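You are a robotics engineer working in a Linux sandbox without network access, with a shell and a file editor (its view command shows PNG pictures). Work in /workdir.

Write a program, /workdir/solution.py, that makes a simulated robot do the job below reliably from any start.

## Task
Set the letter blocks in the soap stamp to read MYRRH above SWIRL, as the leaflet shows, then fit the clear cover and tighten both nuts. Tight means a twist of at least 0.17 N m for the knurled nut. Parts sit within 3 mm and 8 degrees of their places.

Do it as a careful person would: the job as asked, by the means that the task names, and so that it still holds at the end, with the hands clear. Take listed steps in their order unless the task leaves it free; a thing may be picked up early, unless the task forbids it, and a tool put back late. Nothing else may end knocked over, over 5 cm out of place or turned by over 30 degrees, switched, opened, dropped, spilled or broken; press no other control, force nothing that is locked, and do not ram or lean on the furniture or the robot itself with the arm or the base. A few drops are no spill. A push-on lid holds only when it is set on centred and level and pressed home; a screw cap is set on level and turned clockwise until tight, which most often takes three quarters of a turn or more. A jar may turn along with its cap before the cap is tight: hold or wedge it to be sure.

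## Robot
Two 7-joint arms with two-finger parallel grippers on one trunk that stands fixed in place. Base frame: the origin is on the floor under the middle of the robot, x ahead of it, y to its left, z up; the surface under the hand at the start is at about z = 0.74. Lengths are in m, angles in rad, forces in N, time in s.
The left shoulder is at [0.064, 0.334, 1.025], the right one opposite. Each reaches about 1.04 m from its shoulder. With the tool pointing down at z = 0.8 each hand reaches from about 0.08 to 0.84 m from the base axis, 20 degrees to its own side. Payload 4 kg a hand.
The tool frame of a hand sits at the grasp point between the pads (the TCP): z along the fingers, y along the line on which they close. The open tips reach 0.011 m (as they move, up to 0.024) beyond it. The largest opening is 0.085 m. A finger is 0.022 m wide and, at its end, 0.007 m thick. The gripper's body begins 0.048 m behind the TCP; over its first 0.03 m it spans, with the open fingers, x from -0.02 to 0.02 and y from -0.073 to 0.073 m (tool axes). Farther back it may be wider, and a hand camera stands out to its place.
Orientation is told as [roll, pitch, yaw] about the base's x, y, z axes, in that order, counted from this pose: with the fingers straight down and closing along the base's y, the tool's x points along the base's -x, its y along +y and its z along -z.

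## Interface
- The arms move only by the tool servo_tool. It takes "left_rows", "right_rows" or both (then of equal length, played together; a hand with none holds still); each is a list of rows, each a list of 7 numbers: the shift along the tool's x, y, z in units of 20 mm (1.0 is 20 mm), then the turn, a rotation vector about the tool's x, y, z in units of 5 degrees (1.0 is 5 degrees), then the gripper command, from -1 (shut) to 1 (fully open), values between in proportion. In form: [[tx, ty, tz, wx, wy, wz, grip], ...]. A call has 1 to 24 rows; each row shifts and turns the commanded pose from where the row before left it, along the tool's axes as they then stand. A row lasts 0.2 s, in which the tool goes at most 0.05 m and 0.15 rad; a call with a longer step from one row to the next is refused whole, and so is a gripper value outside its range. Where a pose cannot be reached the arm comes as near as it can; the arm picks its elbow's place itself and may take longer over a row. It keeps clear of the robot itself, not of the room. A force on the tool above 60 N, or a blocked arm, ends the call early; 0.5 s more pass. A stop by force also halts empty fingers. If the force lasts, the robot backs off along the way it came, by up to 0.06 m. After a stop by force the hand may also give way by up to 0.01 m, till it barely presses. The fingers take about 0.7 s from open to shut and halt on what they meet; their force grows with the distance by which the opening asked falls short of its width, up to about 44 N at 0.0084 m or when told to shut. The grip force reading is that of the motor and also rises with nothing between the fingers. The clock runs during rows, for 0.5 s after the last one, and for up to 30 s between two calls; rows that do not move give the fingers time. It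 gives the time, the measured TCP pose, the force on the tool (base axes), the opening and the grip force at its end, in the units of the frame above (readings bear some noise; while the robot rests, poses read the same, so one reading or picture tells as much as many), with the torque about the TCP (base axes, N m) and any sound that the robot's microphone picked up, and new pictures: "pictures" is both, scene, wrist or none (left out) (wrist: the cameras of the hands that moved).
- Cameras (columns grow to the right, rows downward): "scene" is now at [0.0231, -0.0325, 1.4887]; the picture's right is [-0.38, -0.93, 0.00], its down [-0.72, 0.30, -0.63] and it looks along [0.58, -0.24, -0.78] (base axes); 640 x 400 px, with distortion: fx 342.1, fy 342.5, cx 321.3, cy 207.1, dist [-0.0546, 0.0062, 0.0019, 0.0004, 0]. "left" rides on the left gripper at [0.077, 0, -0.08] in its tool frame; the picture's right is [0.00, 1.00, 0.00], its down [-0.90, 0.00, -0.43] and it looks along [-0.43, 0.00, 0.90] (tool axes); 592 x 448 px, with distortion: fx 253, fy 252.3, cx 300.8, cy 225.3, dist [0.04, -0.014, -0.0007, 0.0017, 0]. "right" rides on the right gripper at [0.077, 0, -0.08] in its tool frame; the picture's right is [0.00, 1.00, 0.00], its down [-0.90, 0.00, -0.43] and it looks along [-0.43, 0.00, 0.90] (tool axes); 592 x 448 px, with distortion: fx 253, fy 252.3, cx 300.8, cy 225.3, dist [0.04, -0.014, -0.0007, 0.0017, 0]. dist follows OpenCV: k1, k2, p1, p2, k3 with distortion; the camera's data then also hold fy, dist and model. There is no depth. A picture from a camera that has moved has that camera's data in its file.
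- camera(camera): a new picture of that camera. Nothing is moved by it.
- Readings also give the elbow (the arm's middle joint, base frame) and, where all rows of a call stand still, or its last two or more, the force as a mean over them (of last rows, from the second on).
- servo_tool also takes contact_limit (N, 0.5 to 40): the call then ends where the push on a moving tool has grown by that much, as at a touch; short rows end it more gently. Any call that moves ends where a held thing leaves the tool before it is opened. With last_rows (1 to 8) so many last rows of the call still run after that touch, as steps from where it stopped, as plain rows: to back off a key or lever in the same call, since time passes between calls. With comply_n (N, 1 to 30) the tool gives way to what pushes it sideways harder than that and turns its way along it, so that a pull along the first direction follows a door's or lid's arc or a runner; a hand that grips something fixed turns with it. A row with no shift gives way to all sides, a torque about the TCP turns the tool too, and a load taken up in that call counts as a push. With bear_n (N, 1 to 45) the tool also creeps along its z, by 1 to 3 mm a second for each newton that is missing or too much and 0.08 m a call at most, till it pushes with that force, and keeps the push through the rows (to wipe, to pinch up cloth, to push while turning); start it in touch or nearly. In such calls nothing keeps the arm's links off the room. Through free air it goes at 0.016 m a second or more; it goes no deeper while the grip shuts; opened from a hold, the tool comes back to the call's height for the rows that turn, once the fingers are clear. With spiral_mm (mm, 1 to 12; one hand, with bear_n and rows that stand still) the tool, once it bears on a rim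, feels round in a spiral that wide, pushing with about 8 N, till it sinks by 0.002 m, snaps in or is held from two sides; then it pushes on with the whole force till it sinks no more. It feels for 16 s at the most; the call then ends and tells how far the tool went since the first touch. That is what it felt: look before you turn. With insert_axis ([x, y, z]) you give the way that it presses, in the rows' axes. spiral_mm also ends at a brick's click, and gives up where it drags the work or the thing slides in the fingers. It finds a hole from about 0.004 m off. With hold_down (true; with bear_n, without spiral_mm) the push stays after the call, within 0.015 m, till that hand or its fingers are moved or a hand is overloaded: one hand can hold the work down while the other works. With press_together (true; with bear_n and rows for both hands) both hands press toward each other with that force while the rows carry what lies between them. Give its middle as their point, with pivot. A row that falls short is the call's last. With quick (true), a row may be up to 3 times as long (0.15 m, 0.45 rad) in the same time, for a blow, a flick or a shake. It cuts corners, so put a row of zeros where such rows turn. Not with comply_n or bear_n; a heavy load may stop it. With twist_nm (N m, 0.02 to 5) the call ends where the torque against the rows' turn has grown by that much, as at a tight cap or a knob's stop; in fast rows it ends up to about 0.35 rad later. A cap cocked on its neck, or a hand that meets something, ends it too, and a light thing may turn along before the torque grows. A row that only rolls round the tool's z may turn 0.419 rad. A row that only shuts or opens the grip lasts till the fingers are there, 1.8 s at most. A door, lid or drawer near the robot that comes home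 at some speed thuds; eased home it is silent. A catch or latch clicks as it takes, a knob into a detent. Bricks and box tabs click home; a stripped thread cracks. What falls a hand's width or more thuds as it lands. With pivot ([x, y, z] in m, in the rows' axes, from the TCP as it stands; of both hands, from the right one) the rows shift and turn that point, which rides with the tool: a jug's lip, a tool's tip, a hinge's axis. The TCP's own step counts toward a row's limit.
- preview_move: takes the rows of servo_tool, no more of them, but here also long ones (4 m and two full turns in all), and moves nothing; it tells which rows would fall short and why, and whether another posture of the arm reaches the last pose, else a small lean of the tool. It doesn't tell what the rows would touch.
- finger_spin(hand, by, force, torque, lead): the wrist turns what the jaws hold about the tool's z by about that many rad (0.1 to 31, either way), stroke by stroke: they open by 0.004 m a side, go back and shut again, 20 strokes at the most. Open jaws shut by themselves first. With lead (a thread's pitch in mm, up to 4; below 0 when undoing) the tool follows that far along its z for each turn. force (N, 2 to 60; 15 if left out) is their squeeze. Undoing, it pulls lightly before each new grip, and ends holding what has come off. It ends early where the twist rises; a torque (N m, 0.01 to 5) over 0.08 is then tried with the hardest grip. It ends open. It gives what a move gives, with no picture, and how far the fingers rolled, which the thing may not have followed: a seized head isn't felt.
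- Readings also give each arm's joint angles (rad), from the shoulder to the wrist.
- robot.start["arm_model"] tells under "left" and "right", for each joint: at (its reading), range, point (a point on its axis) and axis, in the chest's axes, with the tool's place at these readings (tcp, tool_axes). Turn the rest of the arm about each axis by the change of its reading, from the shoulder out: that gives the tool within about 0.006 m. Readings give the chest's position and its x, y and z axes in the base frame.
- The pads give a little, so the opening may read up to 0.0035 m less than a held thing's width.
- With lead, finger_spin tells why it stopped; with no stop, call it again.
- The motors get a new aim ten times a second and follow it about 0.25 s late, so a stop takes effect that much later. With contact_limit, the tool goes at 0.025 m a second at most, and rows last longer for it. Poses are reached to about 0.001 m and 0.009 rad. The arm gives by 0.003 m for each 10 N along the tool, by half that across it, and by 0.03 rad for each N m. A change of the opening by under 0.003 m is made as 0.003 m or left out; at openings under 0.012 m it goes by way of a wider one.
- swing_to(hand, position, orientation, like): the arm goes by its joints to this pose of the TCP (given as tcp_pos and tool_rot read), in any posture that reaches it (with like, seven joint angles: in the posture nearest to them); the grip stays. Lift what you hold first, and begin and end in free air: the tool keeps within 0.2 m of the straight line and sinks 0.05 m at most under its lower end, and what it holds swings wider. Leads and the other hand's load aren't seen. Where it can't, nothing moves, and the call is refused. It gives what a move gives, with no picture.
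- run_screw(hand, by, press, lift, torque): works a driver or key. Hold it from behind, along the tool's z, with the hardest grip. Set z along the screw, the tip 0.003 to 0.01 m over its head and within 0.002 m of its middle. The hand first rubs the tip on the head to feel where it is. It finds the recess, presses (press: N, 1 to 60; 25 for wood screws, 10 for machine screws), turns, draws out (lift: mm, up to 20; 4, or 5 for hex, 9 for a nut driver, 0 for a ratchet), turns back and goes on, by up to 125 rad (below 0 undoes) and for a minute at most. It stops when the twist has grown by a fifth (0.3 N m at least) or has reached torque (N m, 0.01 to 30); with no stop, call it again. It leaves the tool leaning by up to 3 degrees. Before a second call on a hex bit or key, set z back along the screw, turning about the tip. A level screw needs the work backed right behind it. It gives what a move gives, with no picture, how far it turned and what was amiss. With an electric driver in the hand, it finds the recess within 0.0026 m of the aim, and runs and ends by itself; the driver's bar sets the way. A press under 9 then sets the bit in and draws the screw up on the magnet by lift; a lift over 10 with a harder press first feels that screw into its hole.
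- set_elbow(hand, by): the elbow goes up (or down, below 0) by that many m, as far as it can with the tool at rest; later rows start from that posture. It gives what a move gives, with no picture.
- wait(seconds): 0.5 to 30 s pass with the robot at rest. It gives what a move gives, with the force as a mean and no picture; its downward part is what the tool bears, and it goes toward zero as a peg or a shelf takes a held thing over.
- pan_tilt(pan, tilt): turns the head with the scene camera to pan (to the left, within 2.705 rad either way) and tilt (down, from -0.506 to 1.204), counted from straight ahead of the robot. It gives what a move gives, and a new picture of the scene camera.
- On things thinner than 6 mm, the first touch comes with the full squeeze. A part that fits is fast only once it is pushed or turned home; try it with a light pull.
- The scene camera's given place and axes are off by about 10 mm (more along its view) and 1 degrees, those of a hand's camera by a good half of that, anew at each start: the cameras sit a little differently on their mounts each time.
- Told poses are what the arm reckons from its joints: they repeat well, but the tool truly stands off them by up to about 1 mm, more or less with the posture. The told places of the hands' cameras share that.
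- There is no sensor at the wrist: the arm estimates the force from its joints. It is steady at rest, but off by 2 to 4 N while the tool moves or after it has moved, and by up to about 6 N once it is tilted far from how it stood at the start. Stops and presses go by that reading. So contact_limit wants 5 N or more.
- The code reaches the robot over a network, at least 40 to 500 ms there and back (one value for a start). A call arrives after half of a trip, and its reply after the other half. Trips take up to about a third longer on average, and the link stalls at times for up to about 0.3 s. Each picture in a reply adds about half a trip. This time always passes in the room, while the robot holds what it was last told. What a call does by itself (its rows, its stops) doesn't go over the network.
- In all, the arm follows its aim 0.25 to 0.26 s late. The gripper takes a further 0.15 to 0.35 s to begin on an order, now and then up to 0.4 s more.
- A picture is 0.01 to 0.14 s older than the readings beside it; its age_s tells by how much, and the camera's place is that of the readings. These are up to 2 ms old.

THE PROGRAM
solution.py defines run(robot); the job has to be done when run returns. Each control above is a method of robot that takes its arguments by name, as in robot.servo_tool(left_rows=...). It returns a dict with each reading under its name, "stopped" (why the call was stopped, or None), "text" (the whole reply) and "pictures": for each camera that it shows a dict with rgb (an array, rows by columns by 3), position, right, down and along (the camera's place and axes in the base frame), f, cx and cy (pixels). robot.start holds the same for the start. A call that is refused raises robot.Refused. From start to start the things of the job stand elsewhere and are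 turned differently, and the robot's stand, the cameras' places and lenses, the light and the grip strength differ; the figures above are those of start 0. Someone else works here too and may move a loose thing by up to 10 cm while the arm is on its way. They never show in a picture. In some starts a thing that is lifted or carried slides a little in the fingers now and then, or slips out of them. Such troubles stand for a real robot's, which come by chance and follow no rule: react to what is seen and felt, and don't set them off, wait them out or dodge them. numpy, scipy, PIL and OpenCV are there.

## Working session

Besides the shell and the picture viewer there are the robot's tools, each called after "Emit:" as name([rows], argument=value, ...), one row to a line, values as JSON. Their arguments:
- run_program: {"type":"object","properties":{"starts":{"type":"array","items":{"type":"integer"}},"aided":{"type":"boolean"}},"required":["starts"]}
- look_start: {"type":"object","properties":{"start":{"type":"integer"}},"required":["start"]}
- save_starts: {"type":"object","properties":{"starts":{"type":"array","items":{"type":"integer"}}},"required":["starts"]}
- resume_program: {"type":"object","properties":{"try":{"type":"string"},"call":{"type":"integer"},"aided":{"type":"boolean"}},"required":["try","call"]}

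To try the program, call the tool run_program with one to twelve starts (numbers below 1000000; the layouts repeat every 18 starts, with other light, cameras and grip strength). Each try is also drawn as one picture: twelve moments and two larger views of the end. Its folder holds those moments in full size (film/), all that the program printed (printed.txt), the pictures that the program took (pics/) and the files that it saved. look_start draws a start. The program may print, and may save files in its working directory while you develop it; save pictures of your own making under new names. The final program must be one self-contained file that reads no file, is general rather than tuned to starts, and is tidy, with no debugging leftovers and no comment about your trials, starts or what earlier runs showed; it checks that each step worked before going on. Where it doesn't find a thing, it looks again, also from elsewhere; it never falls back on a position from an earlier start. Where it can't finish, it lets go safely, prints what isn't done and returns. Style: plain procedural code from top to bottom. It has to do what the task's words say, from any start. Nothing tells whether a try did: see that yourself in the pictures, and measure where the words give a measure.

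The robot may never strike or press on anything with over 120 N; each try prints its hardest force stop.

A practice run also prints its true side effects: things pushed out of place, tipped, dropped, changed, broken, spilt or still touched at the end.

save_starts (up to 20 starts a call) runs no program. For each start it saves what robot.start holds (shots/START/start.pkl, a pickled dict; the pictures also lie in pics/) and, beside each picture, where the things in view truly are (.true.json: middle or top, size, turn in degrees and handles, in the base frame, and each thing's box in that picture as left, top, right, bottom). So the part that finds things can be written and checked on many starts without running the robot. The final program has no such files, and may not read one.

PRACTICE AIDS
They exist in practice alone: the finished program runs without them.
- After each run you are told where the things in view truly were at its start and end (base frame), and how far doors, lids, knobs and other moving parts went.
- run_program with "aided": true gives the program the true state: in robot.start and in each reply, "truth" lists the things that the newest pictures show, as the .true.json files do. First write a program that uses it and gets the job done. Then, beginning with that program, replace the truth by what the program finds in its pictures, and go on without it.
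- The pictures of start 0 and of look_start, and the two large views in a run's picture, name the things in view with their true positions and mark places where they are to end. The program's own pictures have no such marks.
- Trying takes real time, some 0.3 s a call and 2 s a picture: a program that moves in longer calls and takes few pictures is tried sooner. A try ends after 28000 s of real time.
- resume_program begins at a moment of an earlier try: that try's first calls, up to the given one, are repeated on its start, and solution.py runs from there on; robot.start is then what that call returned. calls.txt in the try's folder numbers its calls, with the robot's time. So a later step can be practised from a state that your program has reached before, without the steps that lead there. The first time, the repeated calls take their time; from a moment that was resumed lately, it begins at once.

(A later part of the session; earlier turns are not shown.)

```bash
cd /workdir; cat src/p5.py
```

```text
# ---------------------------------------------------------------- keeping track of the table

MAP_CELL = 2.5 * MM
MAP = plane_grid(0.36, 0.62, MAP_CELL) + [0.6, -0.3, RACK_TOP]


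def stamp():
    return make_thing("body", state.body)


def on_stamp(point):
    return (np.abs(to_local(state.body, point)[:2]) < [BODY_LENGTH / 2, BODY_WIDTH / 2]).all()


def map_cells(points):
    """The column and the row of the map for each point."""
    return np.round((np.asarray(points) - MAP[0, 0])[..., :2] * [1, -1] / MAP_CELL).astype(np.int32)


def note_racks(view):
    """Adds the wood in this view to the map, and outlines the racks: the wood that is wide enough for one."""
    in_view = (in_picture(view, project(view, MAP)) & (rectify(view, hidden_mask(view), MAP) == 0)
               & (np.linalg.norm(MAP - view["position"], axis=2) < 1.5 * (view["position"][2] - RACK_TOP)))
    state.wood[in_view] = rectify(view, materials(view)["wood"], MAP)[in_view] > 0.5
    wide = cv2.dilate(cv2.erode(closed(state.wood, 7), np.ones((19, 19), np.uint8)), np.ones((17, 17), np.uint8))
    state.racks = np.zeros_like(wide)
    for contour in cv2.findContours(wide, cv2.RETR_EXTERNAL, cv2.CHAIN_APPROX_SIMPLE)[0]:
        cv2.fillConvexPoly(state.racks, np.round(cv2.boxPoints(cv2.minAreaRect(contour))).astype(np.int32), 1)


def on_rack(point):
    return sample(state.racks, map_cells([point]))[0] > 0


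def on_table(thing):
    return not on_stamp(thing.place[0]) and not on_rack(thing.place[0])


def behind_studs(view, point):
    """Whether the ray to this point passes the top of a stud, so that what it shows may be a nut on that."""
    crossing = on_level(view, project(view, point), state.body[0][2] + NUT_SEAT)
    return any(flat_distance(crossing, nut_place(state.body, end)[0]) < NUT_RADIUS for end in (0, 1))


def known_solids():
    return [solid for thing in state.things + [stamp()] for solid in solids_of(thing)]


def parts_missing(kind):
    """How many of the parts of this kind that are still to be fitted are not known to stand upright on the table."""
    wanted = {"block": [letter for slot, letter in enumerate(TEXT) if slot not in state.filled],
              "cover": [""] * (not state.covered), "nut": [""] * (len(STUDS) - len(state.nutted))}[kind]
    known = [thing.letter for thing in state.things if thing.kind == kind and thing.rest == "upright"]
    return sum((Counter(wanted) - Counter(known)).values())


def note(view):
    """Brings the stamp's place, the racks and the loose things up to date. Gives the things in this view."""
    state.body = find_body([view]) or state.body
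    if state.load:
        return []
    note_racks(view)
    found = find_upright_blocks(view) + find_nuts(view, solids_of(stamp())) + find_covers(view)
    for thing in found:
        if thing.letter not in TEXT and not on_stamp(thing.place[0]):
            top = on_level(view, project(view, thing.place[0]), SPARE_TOP)
            thing.kind, thing.place = "spare", (top, thing.place[1])
    found = [thing for thing in found
             if (thing.kind == "spare" or on_table(thing)) and not behind_studs(view, thing.place[0])]
    kept = [old for old in state.things if (old.rest == "upright" or not in_sight(view, old.place[0]))
            and all(flat_distance(old.place[0], new.place[0]) > 14 * MM for new in found)]
    state.things = found + [old for old in kept if old.kind == "spare" or on_table(old)]
    fallen = list(filter(on_table, find_fallen_blocks(view, known_solids()))) if parts_missing("block") else []
    state.things += fallen
    return found + fallen


def forget(thing):
    state.things = [other for other in state.things if other is not thing]


def height_map(but, rack_height):
    """The height of all that stands on the table, but for one thing; 0 where the table is bare."""
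    things = [thing for thing in state.things if thing is not but] + ([] if but and but.kind == "body" else [stamp()])
    heights = np.zeros(MAP.shape[:2], np.float32)
    for solid in sorted((solid for thing in things for solid in solids_of(thing)), key=lambda s: s[:, 2].max()):
        cv2.fillConvexPoly(heights, cv2.convexHull(map_cells(solid)), solid[:, 2].max())
    return np.maximum(heights, state.racks * np.float32(rack_height))


def obstacles(near, but):
    """Points on the tops of all that stands near this point, but for one thing."""
    heights = height_map(but, RACK_TOP)
    points = np.c_[MAP[heights > 0][:, :2], heights[heights > 0]]
    return points[np.linalg.norm(points[:, :2] - near[:2], axis=1) < 0.22]


def survey_places(wider):
    """Tool places from which the camera sees the whole work area, the far row last."""
    rows = [(0.44, 0.0, (-0.07, -0.32, -0.57)), (0.58, 0.0, (-0.59, -0.32, -0.05)), (0.72, 0.22, (-0.04, -0.32, -0.59))]
    if wider:
        rows = [(0.35, 0.0, (-0.1, -0.45)), (0.46, 0.0, (-0.72, -0.45, -0.2, 0.07)),
                (0.62, 0.15, (0.07, -0.2, -0.45, -0.72)), (0.76, 0.5, (-0.68, -0.45, -0.2, 0.03))]
    return [(np.array([x, y, 0.92]), tool_frame(math.pi, lean)) for x, lean, ys in rows for y in ys]


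def look_over(point, aslant=0.0):
    """A view with the camera right above this point, or that far off it, or as near to that as the hand gets."""
    toward = heading(shoulder("right") - point)
    for short, lean, turn in itertools.product((aslant, -aslant, 0.07, -0.07, 0.12), (0.2, 0.45), (0.0, 0.8, -0.8)):
        rotation = tool_frame(toward + turn, lean)
        camera = np.r_[point[:2], TABLE + 0.21] + short * about_z(toward)[:, 0]
        if travel((camera - rotation @ CAMERA_MOUNT, rotation)):
            break
    return look()


def look_at(thing, aside=0.0):
    """A view of where this thing should be. A nut is seen aslant, which tells its top from its foot."""
    return look_over(thing.place[0], aside + 0.06 * (thing.kind == "nut"))


def search(have_it, hint):
    """Looks at the spot hinted at, then over the whole table from two sets of places, until it is found."""
    note(look_over(hint))
    for wider in (False, True):
        for place in sorted(survey_places(wider), key=lambda place: flat_distance(place[0] + [0.05, 0, 0], hint)):
            if have_it():
                return True
            state.looks_left -= 1
            if state.looks_left < 0:
                raise GiveUp("a part was not found, however often it was looked for")
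            if travel(place):
                note(look())
    return have_it()


def find_stamp():
    before = state.body
    if not search(lambda: state.body is not before, before[0]):
        raise GiveUp("the stamp was not found again")


def refit_body(view):
    """Finds the stamp in this view, or else elsewhere. True if it is about where it was thought to be."""
    before = state.body
    body, share, _ = match_body(view, before, 8 * MM, range(-6, 7, 3))
    log("refit", round(share, 2), np.round(apart(body, before), 4))
    if share < 0.45:
        find_stamp()
        return False
    state.body = body
    distance, angle = apart(body, before)
    return distance < 5 * MM and angle < 0.08


def views_of_body():
    """Views of the stamp from several sides."""
    toward, views = heading(shoulder("right") - state.body[0]), []
    for turn, lean in ((1.6, 0), (0, 0), (0, 0.45), (-1.6, 0), (1.3, 0.35), (-1.3, 0.35), (0.8, 0.2), (-0.8, 0.2)):
        if len(views) < 5 and travel(drawn_back((state.body[0], tool_frame(toward + turn, lean)), 0.09 + 0.05 * lean)):
            views.append(look())
    return views


def get_to_know_the_table():
    """Finds the leaflets and the stamp, calibrates the camera on the stamp, and notes all the loose things."""
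    for wider in (False, True, False, True):
        views = [look() for place in survey_places(wider) if travel(place)]
        state.leaflets = state.leaflets or find_leaflets(views[-3:])
        state.body = find_body(views)
        if state.body and calibrate(views + views_of_body(), state.body):
            body, views = state.body, [aim_view(view, state.errors) for view in views]
            state.leaflets = find_leaflets(views[-3:]) or state.leaflets
            for view in views:
                note(view)
            state.body = body
            return
    raise GiveUp("the stamp body was not found")
```

```bash
cd /workdir; cat src/p6.py
```

```text
# ---------------------------------------------------------------- moving about

def hand_solids(width):
    """Boxes, in the tool frame, that enclose the gripper and its camera."""
    tip, inner = tip_reach(width), width / 2
    pad = box((-0.011, 0.011), (inner, inner + 0.008), (tip - 0.038, tip))
    return [pad, pad * [1, -1, 1],
            box((-0.016, 0.016), (-inner - 0.028, inner + 0.028), (-0.05, tip - 0.034)),
            box((-0.022, 0.022), (-0.075, 0.075), (-0.085, -0.04)),
            box((-0.056, 0.1), (-0.046, 0.046), (-0.12, -0.083))]


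def box_distance(points, corners):
    outside = np.maximum(corners.min(0) - points, points - corners.max(0)).clip(0)
    return np.linalg.norm(outside, axis=1).min(initial=1.0)


def hand_clearance(place, width, points):
    """How far the gripper at this place stays from these points and from the leaflets."""
    solids, local = hand_solids(width), to_local(place, points)
    return min([box_distance(local, solid) for solid in solids]
               + [leaflet_clearance(to_base(place, np.vstack(solids))).min()])


def moving_solids(hand):
    """The gripper and its load, in the tool frame."""
    return hand_solids(opening(hand)) + (state.load.solids if state.load and hand == "right" else [])


def outline(place, hand="right"):
    return to_base(place, np.vstack(moving_solids(hand)))


def hovering(place, hand="right"):
    """The place above this one at which the hand and its load are over all that stands on the table."""
    return raised(place, max(0.0, SAFE_HEIGHT - outline(place, hand)[:, 2].min()))


def rise(hand="right"):
    if hovering(state.aim[hand], hand)[0][2] > state.aim[hand][0][2] + 2 * MM:
        glide(hovering(state.aim[hand], hand), hand=hand)


def swept(hand, first, last):
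    """Where the corners of the hand and its load pass on a swing from one posture to another."""
    return np.vstack([outline(forward_kinematics(hand, angles)[0], hand)
                      for angles in np.linspace(first, last, 14)[1:-1]])


def dips(hand, angles):
    """Whether a swing to this posture would take the hand or its load down among the things on the table."""
    return swept(hand, joints(hand), angles)[:, 2].min() < SAFE_HEIGHT - 4 * MM


def travel(place, hand="right", then=()):
    """Takes the tool over the table to a place, in a posture that also suits the places that follow.

    Where the direct swing is not clear, it goes by way of a place high over the table.
    """
    angles = find_posture(hand, [place, *then])
    if angles is None or leaflet_clearance(outline(place, hand)).min() < 5 * MM:
        return False
    rise(hand)
    if dips(hand, angles) or leaflet_clearance(swept(hand, joints(hand), angles)).min() < 0.012:
        detour = find_posture(hand, [(np.array([0.5, shoulder(hand)[1], 0.96]), tool_frame(math.pi))])
        detour[6] = (joints(hand)[6] + angles[6]) / 2
        for _ in range(4):
            if dips(hand, detour):
                glide(raised(state.aim[hand], 0.03), hand=hand)
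        if not swing(hand, forward_kinematics(hand, detour)[0], detour):
            return False
    for height in (0.03, 0.06, 0.09, 0.12) if dips(hand, angles) else ():
        above = inverse_kinematics(hand, raised(place, height), angles[2])
        if posture_ok(hand, above) and not dips(hand, above):
            return swing(hand, raised(place, height), above) and glide(place, hand=hand)
    return swing(hand, place, angles)


def park(hand):
    travel((np.array(PARKING[hand]), tool_frame(math.pi)), hand)


# ---------------------------------------------------------------- carrying

def cheapest_way(costs, start, goal):
    """The cells, as row and column, from start to goal along which the costs add up to the least."""
    diagonal = np.array([[0.4, 0, 0.4], [0, 0, 0], [0.4, 0, 0.4]])
    to_go = np.full(costs.shape, np.inf)
    to_go[goal] = 0
    for _ in range(sum(costs.shape)):
        to_go = np.minimum(to_go, grey_erosion(to_go, structure=-diagonal, mode="nearest") + costs)
    to_go, way = np.pad(to_go, 1, constant_values=np.inf), [start]
    while way[-1] != goal:
        row, column = way[-1]
        down, across = divmod((to_go[row:row + 3, column:column + 3] + diagonal).argmin(), 3)
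        way.append((row + down - 1, column + across - 1))
    return way


def way_over_table(heights, start, goal):
    """Points from start to goal that keep, where they can, to bare table within easy reach."""
    spots = MAP[::4, ::4]
    radius = round(np.abs(corners_of(state.load.thing)[:, 1]).max() / MAP_CELL) + 4
    beneath = cv2.dilate(heights, cv2.getStructuringElement(cv2.MORPH_ELLIPSE, (2 * radius + 1,) * 2))[::4, ::4]
    x, y = spots[..., 0], spots[..., 1]
    outlying = (x > 0.66) | (y > -0.02) | (np.linalg.norm((spots - shoulder("right"))[..., :2], axis=2) > 0.62)
    costs = (1 + 3 * outlying + 9 * ((x < 0.34) | (y < -0.72))
             + 3 * (beneath > 0) + 4 * (beneath > TABLE + BLOCK_HEIGHT + 2 * MM))
    first, last = (tuple(np.clip(map_cells(point)[::-1] // 4, 0, np.array(costs.shape) - 1)) for point in (start, goal))
    way = [spots[cell][:2] for cell in cheapest_way(costs, first, last)]
    return np.vstack([start[:2], gaussian_filter1d(way, 1.5, axis=0, mode="nearest")[2:-2], goal[:2]])


def least_height(tool, heights):
    """The height at which the tool, otherwise placed so, has the hand and its load just on these heights."""
    lifts = []
    for solid in moving_solids("right"):
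        corners, footprint = to_base(tool, solid), np.zeros(heights.shape, np.uint8)
        cv2.fillConvexPoly(footprint, cv2.convexHull(map_cells(corners)), 1)
        lifts.append(heights[footprint > 0].max(initial=TABLE) - corners[:, 2].min())
    return tool[0][2] + max(lifts)


def low_way(goal, angles):
    """Tool places that take the load to just over its goal, no higher than they must be, ending in this posture."""
    start, offset = state.aim["right"], state.load.hold[0]
    heights = height_map(state.load.thing, SPARE_TOP)
    way = way_over_table(heights, to_base(start, offset), to_base(goal, offset))

    # The tool turns the way round that its joints allow, on the part of the way that is far from the leaflets.
    between = [forward_kinematics("right", q)[0][1] for q in np.linspace(joints("right"), angles, 12)]
    bearings = np.unwrap([yaw_and_lean(rotation) for rotation in (start[1], *between, goal[1])], axis=0)
    shares = np.r_[0, np.cumsum((np.maximum(way[1:, 0], way[:-1, 0]) < 0.65) + 1e-3)]
    stages = np.c_[way, bearings[0] + np.outer(shares / shares[-1], bearings[-1] - bearings[0])]
    along = np.r_[0, np.cumsum(np.linalg.norm(np.diff(stages, axis=0) * [1, 1, 0.12, 0.12], axis=1) + 1e-9)]
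    even = np.linspace(0, along[-1], math.ceil(along[-1] / 0.014) + 1)
    tools = []
    for x, y, yaw, lean in zip(*(np.interp(even, along, column) for column in stages.T)):
        tools.append((np.array([x, y, TABLE]) - tool_frame(yaw, lean) @ offset, tool_frame(yaw, lean)))

    # Low things may have been overlooked while blocks are still about, and to the left of the work area.
    bare = np.where((MAP[..., 1] > -0.02) | (state.load.thing.kind == "block"), TABLE + 0.021, TABLE + 0.007)
    heights = np.maximum(cv2.dilate(heights, np.ones((7, 7), np.uint8)) + 0.012, bare)
    needed = np.array([least_height(tool, heights) for tool in tools])
    needed[-1] = max(needed[-1], goal[0][2] + 5 * MM)
    ramps = needed - 1.5 * (np.abs(even[:, None] - even) - 0.014).clip(0)
    return [(np.r_[tool[0][:2], z], tool[1]) for tool, z in zip(tools, ramps.max(1))]


def follow(way):
    """Glides along a way, with halts to swing the elbow round where the posture would get bad. True if it got there."""
    for _ in range(6):
        count = max(1, good_stretch(joints("right"), way))
        here = way[count - 1]
        glide(*way[:count], here, here, step=0.026)
        distance, angle = apart(tool_place(), here)
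        way, now = way[count:], joints("right")
        log("carried", count, len(way), ((tool_place()[0] - here[0]) / MM).round(1), round(angle, 3), now.round(1))
        if distance > 2 * MM or angle > 0.03:
            return False
        if not way:
            return True
        postures = [inverse_kinematics("right", here, now[2] + swivel) for swivel in (0.3, -0.3)]
        postures = [q for q in postures if posture_ok("right", q, 0.01) and np.abs(q - now).max() < 1.0]
        if not postures or not swing("right", here, max(postures, key=lambda q: good_stretch(q, way))):
            return False
    return False


def carry(goal):
    """Takes the load to just over this place of the tool, low down so that it cannot fall far. True if it got there."""
    angles = find_posture("right", [raised(goal, 0.065), goal])
    if angles is None:
        return False
    way = low_way(goal, angles)
    if all(leaflet_clearance(outline(place)).min() > 3 * MM for place in way) and follow(way):
        return True
    log("high carry")
    return travel(hovering(goal), then=[goal])


# ---------------------------------------------------------------- taking things and putting them down

def grip_spot(thing, turn):
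    """Where a thing is pinched, in axes turned so; its width there; and the level that the tips stay over."""
    if thing.rest != "upright":
        corners = corners_of(thing, about_z(-turn))
        low, high = corners.min(0), corners.max(0)
        return (low + high) / 2 * [1, 1, 0], high[1] - low[1], low[2]
    height, length, width, floor = {"block": (-5.5 * MM, HEAD_LENGTH, HEAD_WIDTH, -BLOCK_HEIGHT),
                                    "nut": (-5.5 * MM, 2 * NUT_RADIUS, 2 * NUT_RADIUS, -NUT_HEIGHT),
                                    "cover": (11.5 * MM, HANDLE_LENGTH, HANDLE_WIDTH, 0.0),
                                    "body": (-4 * MM, BODY_LENGTH, BODY_WIDTH, -BODY_HEIGHT)}[thing.kind]
    return height * UP, width if abs(math.sin(turn)) < 0.5 else length, floor


def make_grasp(thing, turn, lean, shift=0.0):
    """The grasp with the tool turned so against the thing, and shifted in the direction of that turn."""
    spot, width, floor = grip_spot(thing, turn)
    rotation = tool_frame(turn, lean)
    tip = about_z(turn) @ (spot + [shift, 0, 0]) + 5.5 * MM * rotation[:, 2]
    tip[2] = max(tip[2], floor + 2.5 * MM + 11 * MM * abs(math.sin(lean)))
    tool = within(thing.place, drawn_back((tip, rotation), tip_reach(width)))
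    return SimpleNamespace(tool=tool, width=width, lean=lean, turn=turn, shift=shift,
                           opening=min(FULL_OPENING, width + (11 if thing.kind in ("block", "nut") else 26) * MM))


def upright_grasps(thing):
    """The grasps with which a thing can be fitted. A block is taken off its middle, away from its neighbour."""
    shifts = {"block": [4 * MM], "body": [0.0, 0.012, -0.012, 0.024, -0.024]}.get(thing.kind, [0.0])
    return [make_grasp(thing, turn, 0.0, shift * math.cos(turn))
            for shift in shifts for turn in turns_round(12 if thing.kind == "nut" else 2)]


def watch_place(grasp):
    """The tool drawn back along the fingers, from where the camera has the thing in sight."""
    lowest = to_base(grasp.tool, np.vstack(hand_solids(grasp.opening)))[:, 2].min()
    return drawn_back(grasp.tool, max(0.06, (SAFE_HEIGHT - lowest) / math.cos(grasp.lean)))


def was_barred(grasp):
    """Whether the hand has already failed to get to a grasp that leans about as far and to about the same side."""
    return any(grasp.lean > 0.3 and grasp.tool[1][:, 2] @ direction > 0.95 for direction in state.barred)


def best_grasp(thing, grasps, least_room=0.0):
    """Of the grasps that have room and are in reach, the one with the most room and the least turning.

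    When several tries in a row have missed, the next best ones get their turn.
    """
    points = obstacles(thing.place[0], thing)
    grasps = [grasp for grasp in grasps if not was_barred(grasp)]
    for grasp in grasps:
        grasp.room = hand_clearance(grasp.tool, grasp.opening, points)
    ranked = sorted(grasps, key=lambda grasp: (-round(min(grasp.room, 8 * MM), 3), abs(grasp.shift),
                                               apart(grasp.tool, tool_place())[1]))
    usable = (grasp for grasp in ranked if grasp.room > least_room + 0.5 * MM
              and find_posture("right", [watch_place(grasp), grasp.tool, raised(grasp.tool, 0.07)]) is not None)
    choices = list(itertools.islice(usable, state.misses // 2 + 1))
    return choices[state.misses // 2 % len(choices)] if choices else None


def any_grasp(thing):
    """A grasp with which a thing can be brought to a better spot, or None: the plainest one that has room."""
    counts = {"block": [4], "nut": [2, 12] if thing.rest in ("cone", "rim") else [12]}.get(thing.kind, [2])
    for least_room, count, lean in itertools.product((3 * MM, 0.0), counts, (0.0, 0.2, 0.35, 0.5, 0.65, 0.8)):
        grasps = [make_grasp(thing, turn, lean, shift) for turn in turns_round(count) for shift in (0, 5 * MM, -5 * MM)]
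        grasp = best_grasp(thing, grasps, least_room)
        if grasp:
            return grasp
    return None


def seen_again(thing, view):
    """The thing as this view shows it, turned like before if it has like sides; None if it is not there."""
    if thing.kind == "body":
        return stamp() if refit_body(view) else None
    forget(thing)
    for other in note(view):
        alike = (other.kind, other.letter, other.rest) == (thing.kind, thing.letter, thing.rest)
        if alike and flat_distance(other.place[0], thing.place[0]) < 0.02:
            if thing.kind == "cover" and other.place[1][:, 0] @ thing.place[1][:, 0] < 0:
                other.place = other.place[0], about_z(math.pi) @ other.place[1]
            return other
    state.lost_at = thing.place[0]
    return None


def take(thing, grasp):
    """Grips a thing, an upright one after a look from close by. False if it was not as expected."""
    state.misses += 1
    rise()
    set_opening(grasp.opening)
    if not travel(watch_place(grasp), then=[grasp.tool, raised(grasp.tool, 0.07)]):
        state.barred.append(grasp.tool[1][:, 2])
        raise Mishap("the hand did not get to the part")
    if thing.rest == "upright":
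        planned, thing = grasp, seen_again(thing, look())
        if thing is None:
            return False
        grasp = make_grasp(thing, planned.turn, planned.lean, planned.shift)
        distance, angle = apart(grasp.tool, planned.tool)
        if distance > 0.012 or angle > 0.2:
            return False
    glide(drawn_back(grasp.tool, 0.025))
    state.lost_at = thing.place[0]
    forget(thing)
    if not glide(grasp.tool, step=0.005, contact_limit=8):
        blocked = apart(tool_place(), grasp.tool)[0] > 5 * MM
        glide(drawn_back(state.aim["right"], 1.5 * MM))
        if blocked and thing.kind != "body" and shift_blindly(thing.kind):
            return False
        if blocked:
            raise Mishap("the fingers met something on their way down")
    at_grip = tool_place()
    set_opening(0.0)
    if abs(opening() - grasp.width) > 3.5 * MM:
        raise Mishap("the fingers did not close on the part as they should")
    hold = within(inverse(grasp.tool), thing.place)
    hold[0][[0, 2]] = to_local(at_grip, thing.place[0])[[0, 2]]
    pick_up(thing, hold)
    return True


def pick_up(thing, hold):
    """Notes that the fingers hold this thing, at this place of the tool frame."""
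    state.load = SimpleNamespace(thing=thing, hold=hold, width=opening(), solids=solids_of(moved(thing, hold)))
    state.lost_at, state.misses = None, 0


def tool_for(place):
    """The tool's place that brings the load to this place."""
    return within(place, inverse(state.load.hold))


def release():
    width, state.load = state.load.width, None
    set_opening(width + 8 * MM)
    rise()


def free_places(wanted, tipping):
    """Level places for the load, tipped so, that have room all round; those near the wanted spot first."""
    corners = corners_of(state.load.thing, tipping)
    spots = np.array(list(itertools.product(np.arange(0.385, 0.59, 0.02), np.arange(-0.56, -0.09, 0.02))))
    for spot in sorted(spots, key=lambda spot: flat_distance(spot, wanted)):
        points = obstacles(spot, state.load.thing)
        places = [level_place(*spot, TABLE - corners[:, 2].min(), yaw) for yaw in turns_round(12)]
        tools = [tool_for((place[0], place[1] @ tipping)) for place in places]
        for place, tool in sorted(zip(places, tools), key=lambda pair: apart(pair[1], tool_place())[1]):
            if (box_distance(to_local(place, points)[:, :2], corners[:, :2]) > 0.03
                    and hand_clearance(tool, state.load.width + 8 * MM, points) > 8 * MM and wrist_stays_bent(tool)):
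                yield place, tool


def put_down(suits=lambda place: True, tipping=np.eye(3), wanted=None):
    """Sets the load, tipped so, on a free spot that suits, near the wanted one or else near by. Then looks at it."""
    thing = state.load.thing
    for place, tool in free_places(wanted or tool_place()[0], tipping):
        if suits(place) and carry(tool):
            lowest = to_base(tool, np.vstack(hand_solids(opening())))[:, 2].min()
            glide(raised(tool, TABLE + MM - lowest), step=0.002, contact_limit=6)
            release()
            state.body = place if thing.kind == "body" else state.body
            state.lost_at = place[0]
            note(look_at(moved(thing, place)))
            return
    raise Mishap("there is no room to put the part down")


def bring_nearer(thing, suits):
    """Carries a thing, in whatever grasp reaches it, to a free spot that suits."""
    grasp = any_grasp(thing)
    if grasp is None:
        forget(thing)
        state.lost_at = thing.place[0]
        if not pinch(thing.kind, thing.place[0], heading(thing.place[1][:, 0])):
            raise Mishap("a part cannot be reached")
    elif take(thing, grasp):
        put_down(lambda place: suits(moved(thing, place)))


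def shift_blindly(kind):
    """Closes the fingers on a part that lies in an unknown way, and sets it down on a free spot. True if it did."""
    width = opening()
    set_opening(0.0)
    log("pinched", tool_place()[0].round(4), opening())
    if opening() < 8 * MM:
        set_opening(width)
        return False
    tips = to_base(tool_place(), tip_reach(opening()) * UP)
    place = tips + (0 if kind == "cover" else 0.012) * UP, about_z(yaw_and_lean(tool_place()[1])[0])
    pick_up(make_thing(kind, None), within(inverse(tool_place()), place))
    glide(raised(state.aim["right"], 0.035), step=0.005)
    put_down()
    return True


def pinch(kind, point, yaw):
    """Feels for a part at this point, as low down as the known things round it allow. True if it was set aside."""
    state.misses += 1
    points, choices = obstacles(point, None), []
    turns = np.radians([0, 180] if kind == "cover" else [0, 180, 90, 270, 45, 135, 225, 315])
    shifts = np.array([0, 3, -3, 6, -6, 9, -9]) * MM
    for width, turn, shift in itertools.product([0.04, 0.03] if kind == "block" else [0.04], turns, shifts):
        spot = within(level_place(*point[:2], 0, yaw + turn), level_place(shift, 0, 0, 0))
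        gaps = (np.abs(to_local(spot, points)[:, :2]) - [0.011, width / 2 + 0.008]).max(1)
        floors = [points[gaps < margin * MM, 2].max(initial=TABLE) for margin in (0.5, 2, 4)]
        tool = spot[0] + (floors[0] + 2.5 * MM + tip_reach(0.0)) * UP, tool_frame(yaw + turn)
        choices.append((floors, width, tool))
    for _, width, tool in sorted(choices, key=lambda choice: choice[0]):
        if travel(raised(tool, 0.08), then=[tool]):
            set_opening(width)
            log("pinch", tool[0].round(4), np.degrees(yaw_and_lean(tool[1])[0]).round(), width)
            if not glide(tool, step=0.005, contact_limit=6):
                glide(raised(state.aim["right"], 3 * MM))
            return shift_blindly(kind)
    return False


# ---------------------------------------------------------------- getting hold of parts, fallen ones too

def tipping_grasp(thing, least_room):
    """A steeply leaning grasp of a fallen part, whose closing line it can be tipped about; or None."""
    shift = 7 * MM if thing.rest not in ("top", "cone") else 9 * MM if thing.kind == "block" else 0.0
    turns = turns_round(1 if thing.rest != "top" else 4 if thing.kind == "block" else 12)
    grasps = [make_grasp(thing, turn, math.radians(50), shift) for turn in turns]
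    return best_grasp(thing, [grasp for grasp in grasps if wrist_stays_bent(grasp.tool)], least_room)


def seen_close_by(fallen):
    """A fallen part as a new look shows it, if need be one from the side, out of the glare; None if it is not there."""
    for aside in (0.0, 0.05, 0.11, -0.09):
        forget(fallen)
        for seen in note(look_at(fallen, aside)):
            near = flat_distance(seen.place[0], fallen.place[0]) < 0.025
            if near and seen.kind == fallen.kind and seen.rest != "upright":
                return seen
    return None


def raise_up(thing):
    """One step toward standing a fallen part up: tips it over, or lays it where there is room for that."""
    thing = seen_close_by(thing)
    if thing is None:
        return
    grasp = tipping_grasp(thing, 3 * MM) if state.misses < 2 else None
    if grasp is None:
        bring_nearer(thing, lambda laid: tipping_grasp(laid, 10 * MM))
    elif take(thing, grasp):
        angle = math.radians(min(90, RESTS[thing.kind][thing.rest][0]))
        put_down(tipping=about_y(-angle) @ about_z(-grasp.turn))


def look_alikes(view, kind):
    """The solids of the leaflets, and of the known things that are of much the same colour as parts of this kind."""
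    lean = about_y(LEAFLET_LEAN)
    solids = [to_base(foot, box((0,), (-half, half), (0, 0.1)) @ lean.T) for foot, half in state.leaflets]
    solids += [solid for thing in state.things if MATERIAL[thing.kind] == MATERIAL[kind] for solid in solids_of(thing)]
    if kind == "block":
        solids += stud_solids(state.body)
        seats = {slot: seat_place(state.body, slot) for slot in state.filled}
        solids += [block_solids(seat)[0] for slot, seat in seats.items()
                   if block_is_set(view, slot) or not in_sight(view, seat[0])]
    return solids + [solid for end in state.nutted for solid in nut_solids(nut_place(state.body, end))]


def find_stray(view, kind, near):
    """The middle and the heading of the densest patch near by that looks like such a part, however it lies; or None."""
    grid = plane_grid(0.09, 0.09, MM) + [*near[:2], SPARE_TOP]
    image = rectify(view, materials(view)[MATERIAL[kind]] * (1 - hidden_mask(view, look_alikes(view, kind))), grid)
    density = smooth(image * (1 - (kind == "cover") * remap(state.racks, map_cells(grid))), 7)
    peak = grid.reshape(-1, 3)[density.argmax()]
    log("stray", peak.round(3), density.max().round(2))
    if density.max() < (0.3 if kind == "block" else 0.42):
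        return None
    _, labels = cv2.connectedComponents((smooth(image, 1.5) > 0.4).astype(np.uint8))
    distances = np.linalg.norm(grid - peak, axis=2)
    label = np.bincount(labels[(labels > 0) & (distances < 0.012)], minlength=1).argmax()
    points = grid[(labels == label) & (distances < 0.02)]
    return peak, min(np.radians(range(0, 180, 5)), key=lambda yaw: np.ptp(points @ about_z(yaw)[:, 1]))


def rescue(kind, have_it):
    """Looks where a part was lost, and sets it aside if it lies on or against something. True if that helped."""
    for _ in range(2):
        view = look_over(state.lost_at)
        note(view)
        stray = None if have_it() else find_stray(view, kind, state.lost_at)
        if stray is None:
            return have_it()
        state.lost_at = stray[0]
    return pinch(kind, stray[0], stray[1] + state.misses // 2 * math.pi / 4 * (kind != "cover"))


def gather(kind):
    """Sees to it that all parts of a kind that are still to be fitted are known, and stand upright on the table."""
    def fallen():
        return [thing for thing in state.things if thing.kind == kind and thing.rest != "upright"]

    def have_it():
        return bool(fallen()) or not parts_missing(kind)

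    for _ in range(15):
        if not parts_missing(kind):
            return
        hint = state.body[0] if state.lost_at is None else state.lost_at
        if fallen():
            raise_up(best_of(fallen()))
        elif state.lost_at is None or not any(rescue(kind, have_it) for _ in range(3)):
            search(have_it, hint)
            state.lost_at = hint
    raise GiveUp(f"a {kind} was not found")


def fitting_grasp(thing, goals):
    """A grasp with which the thing can be brought straight to one of the goals, or None."""
    def leads_to(grasp, goal):
        tool = within(goal, within(inverse(thing.place), grasp.tool))
        return find_posture("right", [raised(tool, 0.065), tool]) is not None

    return best_grasp(thing, [grasp for grasp in upright_grasps(thing) if any(leads_to(grasp, goal) for goal in goals)])


def fetch(kind, letter, goals):
    """Gets such a part into the fingers, held so that it can go to one of the goals."""
    for _ in range(8):
        gather(kind)
        parts = [thing for thing in state.things if (thing.kind, thing.letter, thing.rest) == (kind, letter, "upright")]
        thing = min(parts, key=lambda thing: flat_distance(thing.place[0], state.body[0]))
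        grasp = fitting_grasp(thing, goals)
        if grasp is None:
            bring_nearer(thing, lambda laid: fitting_grasp(laid, goals))
        elif take(thing, grasp):
            return
    raise Mishap("the part could not be taken")
```

```bash
cd /workdir/dev; timeout 500 python3 t99.py | awk 'NR<=25 || NR%6==0'
```

```text
061_start2030       549 0.98 [-2.1  0.2] down -2.1 
061_start4041       575 0.96 [-1.1 -0.3] down -1.2 
061_start2047       511 0.94 [-0.8 -0.1] down 6.3 [2.8 1.5]
045_start2031       724 0.98 [-0.7 -0.4] down 6.4 [2.7 1.7]
054_start138        977 0.97 [-0.6  0.1] down 6.3 [2.8 1. ]
045_start2031       437 0.98 [-0.6 -0.3] down 0.5 
053_start91        1499 0.96 [-0.5  0.2] down -0.7 
061_start2049       489 0.96 [-0.5 -0.3] down 6.1 [0. 0.]
045_start46         604 0.95 [-0.5  0.1] down 6.4 [1.1 0.2]
054_start141        997 0.95 [-0.4  0.4] down 6.0 [ 0.4 -2.4]
061_start4041       761 0.96 [-0.3 -0.2] down 6.3 [ 3.1 -1. ]
054_start128       1389 0.97 [-0.2 -0.6] down 6.0 [ 3.1 -0.6]
054_start134        775 0.95 [-0.2 -0.4] down 6.3 [0.7 0.4]
061_start2047       801 0.95 [-0.1  0.3] down 6.2 [2.  1.2]
054_start133        855 0.96 [-0.1 -0.2] down 6.6 [ 0.4 -0.1]
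061_start2049       779 0.96 [-0.  -0.1] down 0.2 
049_start83         980 0.96 [ 0.  -0.3] down 0.7 
061_start4071       797 0.94 [ 0.  -0.2] down 0.1 
054_start141        710 0.96 [0.1 0. ] down 0.6 
049_start122        734 0.95 [ 0.1 -0. ] down 0.4 
061_start4027       487 0.97 [ 0.2 -0.2] down 0.4 
045_start46         964 0.95 [0.2 0. ] down 0.4 
049_start86        1015 0.97 [ 0.2 -0.2] down 6.8 [2.1 1.6]
054_start126        675 0.98 [ 0.2 -0.5] down 0.5 
049_start222224    1022 0.97 [ 0.3 -0.1] down 6.6 [2.6 0.9]
054_start130       1487 0.95 [ 0.3 -0.4] down 0.2 
045_start32         548 0.98 [0.4 0. ] down 0.5 
045_start51         718 0.96 [0.4 0. ] down 0.8 
049_start86         706 0.96 [ 0.6 -0.1] down 5.6 [-0.6  1.6]
061_start4005       711 0.96 [ 0.7 -0.1] down 0.8 
045_start45         747 0.97 [ 0.8 -0.3] down 0.9 
054_start139       1093 0.96 [0.8 0.1] down 6.8 [0.3 0.1]
053_start101        706 0.97 [0.9 0.4] down 0.5 
061_start4039       839 0.97 [1.  0.1] down 0.3 
061_start4027       778 0.97 [1.1 0.1] down 1.5 
053_start124       1047 0.99 [1.2 0.1] down 1.2 
045_start48         842 0.96 [1.3 0.1] down 1.1 
```

```bash
cd /workdir; awk '$1>480 && $1<620' runs/061_start2030/trace.txt | cut -c1-200 | head -70; echo ------; awk '$1>520 && $1<640' runs/061_start4041/trace.txt | cut -c1-200 | head -60
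```

```text
  482.0 >put_down body
  488.4 carried 24 0 [ 0.3  0.2 -0.3] 0.004 [ 0.9  0.7  0.8  2.2 -0.9  0.6 -1. ]
  499.8 >take nut  upright [ 0.7836 -0.3819  0.756 ] 0 s0.95 turn 3.67 lean 0.20 room 0.024
  506.5 nut [ 0.7853 -0.3828  0.7527] cone 123 [0.25, 0.64, 0.6, 0.15]
  506.5 nut [ 0.7837 -0.3815  0.756 ] upright 0 [0.96, 0.64, 0.6, 0.77]
  511.3 >put_down nut
  515.6 carried 16 0 [-0.1 -0.9 -0.1] 0.003 [-0.1  0.8  0.2  1.8 -0.5  0.5  1.1]
  523.1 nut [ 0.5847 -0.3815  0.756 ] upright 0 [1.06, 0.69, 0.65, 0.75]
  523.1 >take nut  upright [ 0.5847 -0.3815  0.756 ] 0 s1.06 turn 3.14 lean 0.00 room 0.041
  527.4 nut [ 0.5856 -0.3813  0.756 ] upright 0 [0.99, 0.64, 0.61, 0.57]
  539.1 carried 27 0 [ 0.3 -0.6 -0.1] 0.003 [ 0.9  0.6  1.   2.2 -0.7  0.7 -1.6]
  539.1 refit 1.0 [0.0008 0.0003]
  549.3 left 0.0699 [-2.3, 2.8, -1.7] 35.0
  549.3 refit 1.0 [0.0001 0.0037]
  550.3 above [ 0.4  0.1 -0.2]
  552.8 down [ 0.1 -0.6 -2.1] [-1.4, -1.0, 2.5]
  611.4 spin 12.566 None [ 0.3855     -0.2777      0.81380369] -1.637 0.0373
------
  525.0 >put_down body
  528.4 carried 10 0 [-0.3  0.1 -0.7] 0.003 [ 0.4  0.6  0.1  2.2 -0.1  0.4  1.4]
  540.7 nut [ 0.4691 -0.2209  0.756 ] upright 0 [1.09, 0.7, 0.64, 0.65]
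  540.7 >take nut  upright [ 0.4691 -0.2209  0.756 ] 0 s1.09 turn 3.67 lean 0.00 room 0.015
  547.9 nut [ 0.5875 -0.2217  0.756 ] upright 0 [1.07, 0.66, 0.58, 0.66]
  547.9 nut [ 0.47   -0.2203  0.756 ] upright 0 [1.01, 0.66, 0.68, 0.54]
  562.9 carried 27 0 [-0.3 -0.3 -0.1] 0.004 [ 0.9  0.6  1.1  2.2 -0.8  0.8 -1.5]
  562.9 refit 1.0 [0.0006 0.0017]
  575.4 left 0.07 [-1.9, -1.4, -1.9] 41.3
  575.4 refit 1.0 [0.0003 0.    ]
  577.3 above [ 0.6 -0.1 -0.4]
  580.6 down [ 0.1 -0.5 -1.2] [-1.1, -0.3, -0.6]
  580.6 STOPPED the grip shut on nothing [0.3888, -0.2755, 0.8296]
  600.4 spin 1.047 the grip shut on nothing [ 0.3888     -0.2755      0.82853644] 0.099 0.0
  600.4 >unscrew 
  600.4 Trying again to tighten nut 1: the nut did not come tight on the cover.
  618.0 >search ('find_stamp', array([ 0.386, -0.22 ,  0.758]))
  630.3 nut [ 0.5872 -0.2226  0.756 ] upright 0 [1.07, 0.73, 0.82, 0.77]
  630.3 >tighten_nut 
  630.3 >rescue ('nut', array([ 0.386, -0.278,  0.817]))
  637.5 stray [ 0.379 -0.262  0.774] 0.86
```

```bash
cd /workdir; sed -n 1,110p src/p1.py
```

```text
"""Sets the soap stamp to MYRRH above SWIRL, fits the clear cover and tightens both nuts.

The right hand does the work and looks with its own camera; the left hand steadies the stamp.
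Lengths are in metres and angles in radians, unless a name or comment says millimetres.
A place is a pair (origin, rotation matrix) in the base frame.
"""
import functools
import itertools
import math
from collections import Counter
from types import SimpleNamespace

import cv2
import numpy as np
from scipy.ndimage import gaussian_filter1d, grey_erosion, map_coordinates
from scipy.optimize import least_squares
from scipy.spatial.transform import Rotation

MM = 0.001
UP = np.array([0.0, 0.0, 1.0])
TEXT = "MYRRHSWIRL"
TABLE, RACK_TOP, SPARE_TOP, SAFE_HEIGHT = 0.74, 0.756, 0.774, 0.81

# The stamp body: origin in the middle of its top face, x along the lines of text.
BODY_LENGTH, BODY_WIDTH, BODY_HEIGHT = 144 * MM, 70 * MM, 18 * MM
SOCKET_LENGTH, SOCKET_WIDTH = 12.4 * MM, 14.4 * MM
SOCKETS = np.array([[(i % 5 - 2) * 16.5, 18 if i < 5 else -18, 0] for i in range(10)]) * MM
STUDS = np.array([[-58, 0, 0], [58, 0, 0]]) * MM
COLLAR_HEIGHT, STUD_HEIGHT = 16 * MM, 37 * MM
COVER_SEAT, NUT_START, NUT_SEAT = 23 * MM, 46.5 * MM, 41 * MM

# A letter block: origin in the middle of its lettered top, x along the line of text.
HEAD_LENGTH, HEAD_WIDTH, HEAD_HEIGHT, BLOCK_HEIGHT = 15 * MM, 18 * MM, 16 * MM, 28.5 * MM
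SHANK_LENGTH, SHANK_WIDTH, SHANK_END = 11 * MM, 13 * MM, 27 * MM

# The letters on the blocks, spares included, each as one stroke of a pen (millimetres).
STROKES = {
    "A": [(-3.0, -2.4), (0.1, 5.0), (3.2, -2.4), (2.1, -0.3), (-2.1, -0.3)],
    "E": [(2.8, 4.6), (-2.2, 4.6), (-2.2, 1.3), (2.4, 1.3), (-2.2, 1.3), (-2.2, -2.2), (3.0, -2.2)],
    "H": [(-2.7, 4.6), (-2.7, -2.3), (-2.7, 1.3), (2.7, 1.3), (2.7, 4.6), (2.7, -2.3)],
    "I": [(0.0, 4.5), (0.0, -2.3)],
    "L": [(-2.0, 4.5), (-2.0, -2.3), (2.5, -2.3)],
    "M": [(-3.5, -2.4), (-3.2, 4.8), (0.0, -2.1), (3.2, 4.8), (3.5, -2.4)],
    "N": [(-2.7, -2.3), (-2.7, 4.7), (2.7, -2.5), (2.7, 4.6)],
    "O": [(-1.4, 4.5), (1.4, 4.5), (3.2, 2.8), (3.2, -0.6), (1.3, -2.4), (-1.3, -2.4), (-3.2, -0.6),
          (-3.2, 2.8), (-1.4, 4.5)],
    "R": [(-2.6, -2.4), (-2.6, 4.5), (1.2, 4.5), (2.7, 3.6), (2.9, 2.1), (1.3, 0.7), (-2.6, 0.7),
          (0.5, 0.7), (2.9, -2.5)],
    "S": [(2.3, 4.0), (1.0, 4.7), (-1.3, 4.7), (-2.7, 3.6), (-2.2, 2.0), (2.3, 0.7), (2.7, -1.0),
          (1.3, -2.3), (-1.4, -2.3), (-2.9, -1.2)],
    "T": [(-2.7, 4.5), (2.7, 4.5), (0.0, 4.5), (0.0, -2.4)],
    "U": [(-2.7, 4.5), (-2.7, -1.1), (-1.2, -2.3), (1.2, -2.3), (2.7, -1.1), (2.7, 4.5)],
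    "W": [(-4.7, 4.7), (-2.5, -2.6), (0.0, 4.8), (2.5, -2.6), (4.7, 4.7)],
    "Y": [(-2.7, 4.7), (0.0, 0.5), (0.0, -2.3), (0.0, 0.5), (2.7, 4.7)]}
BAR_OFFSET = 6.7 * MM

# The cover: origin in the middle of the plate's top face, x along its length.
COVER_LENGTH, COVER_WIDTH, COVER_THICKNESS = 144 * MM, 66 * MM, 6 * MM
HANDLE_LENGTH, HANDLE_WIDTH, HANDLE_HEIGHT = 38 * MM, 12 * MM, 24 * MM

# A nut: origin in the middle of its top face.
NUT_RADIUS, BOSS_RADIUS, BORE_RADIUS = 12.3 * MM, 7.5 * MM, 3 * MM
NUT_HEIGHT, KNURL_HEIGHT = 16 * MM, 11 * MM
NUT_PITCH, NUT_TORQUE = 1 * MM, 0.17

# The ways in which a fallen part can rest: how far its top leans toward x, and its turn about its own axis (degrees).
RESTS = {"block": {"face": (90, 90), "side": (90, 0), "top": (180, 0)},
         "nut": {"cone": (46, 0), "rim": (90, 0), "top": (180, 0)},
         "cover": {}}
MATERIAL = {"block": "cream", "spare": "cream", "nut": "dim", "cover": "wood"}

# The leaflets lean back at the far side of the table. The shelves keep behind and to the right of this corner.
LEAFLET_LEAN = math.radians(30)
SHELF_CORNER = (0.24, -0.5)
PARKING = {"left": (0.38, 0.3, 1.03), "right": (0.38, -0.42, 1.03)}

FINGERS_DOWN = np.diag([-1.0, 1.0, -1.0])
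CAMERA_MOUNT = [0.077, 0, -0.08]
FULL_OPENING, SPIN_SWEEP = 0.085, 2.5
UPPER_ARM, FOREARM, WRIST_TO_TCP = 0.4208, 0.3143, 0.3095

state = SimpleNamespace()


class Mishap(Exception):
    """A step went wrong and has to be begun again."""


class GiveUp(Exception):
    """The job cannot be finished."""


# ---------------------------------------------------------------- geometry

def about_z(angle):
    return Rotation.from_rotvec(angle * UP).as_matrix()


def about_y(angle):
    return Rotation.from_rotvec([0, angle, 0]).as_matrix()


def turns_round(count):
    return np.arange(count) * 2 * math.pi / count


def wrap(angle):
    return (angle + math.pi) % (2 * math.pi) - math.pi
```

```bash
cd /workdir; grep -n "" runs/061_start4041/calls.txt | awk -F'[ :]+' '{print}' | grep -E " 5[67][0-9]\.| 58[0-9]\.| 60[0-9]\." | cut -c1-260 | head -40; ls runs/061_start4041 | head -20; ls runs/061_start4041/film
```

```text
231:231 561.0 s servo_tool
232:232 562.9 s servo_tool
233:233 563.4 s camera
234:234 568.8 s swing_to
235:235 570.9 s servo_tool
236:236 573.3 s servo_tool
237:237 575.4 s servo_tool
238:238 575.8 s camera
239:239 577.3 s servo_tool
240:240 580.6 s servo_tool
241:241 600.4 s finger_spin
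242:242 602.0 s servo_tool
243:243 604.4 s servo_tool
244:244 609.4 s swing_to
calls.txt
film
film.png
looks.pkl
pics
printed.txt
solution.py
state_0078.3.pkl
state_0119.2.pkl
state_0154.9.pkl
state_0196.6.pkl
state_0230.5.pkl
state_0256.6.pkl
state_0289.4.pkl
state_0322.1.pkl
state_0365.5.pkl
state_0404.8.pkl
state_0441.3.pkl
state_0476.5.pkl
state_0513.7.pkl
00_0s.png
01_42s.png
02_98s.png
03_129s.png
04_195s.png
05_277s.png
06_392s.png
07_545s.png
08_748s.png
09_964s.png
10_1144s.png
11_1325s.png
```

```bash
cd /workdir; python3 dev/sheet.py 061_start4041 545 645 4; cat dev/sheet.py
```

```text
8
"""sheet.py run t0 t1: the program's pictures of that time"""
import sys, glob, cv2, numpy as np
run='/workdir/runs/'+sys.argv[1]; t0,t1=map(float,sys.argv[2:4]); cols=int(sys.argv[4]) if len(sys.argv)>4 else 6
files=sorted(glob.glob(run+'/pics/*_right.png'))[1:]
cams=[l.split()[:2] for l in open(run+'/calls.txt') if 'camera' in l]
tiles=[]; w=1500//cols
for f,c in zip(files,cams):
    if t0<=float(c[1])<=t1:
        im=cv2.resize(cv2.imread(f)[:380],(w,w*380//592),interpolation=cv2.INTER_AREA); cv2.putText(im,c[0]+' '+c[1],(3,14),0,0.5,(0,0,255),2); tiles.append(im)
tiles+=[0*tiles[0]]*(-len(tiles)%cols)
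cv2.imwrite('/tmp/v.png',np.vstack([np.hstack(tiles[i:i+cols]) for i in range(0,len(tiles),cols)])); print(len(tiles))
```

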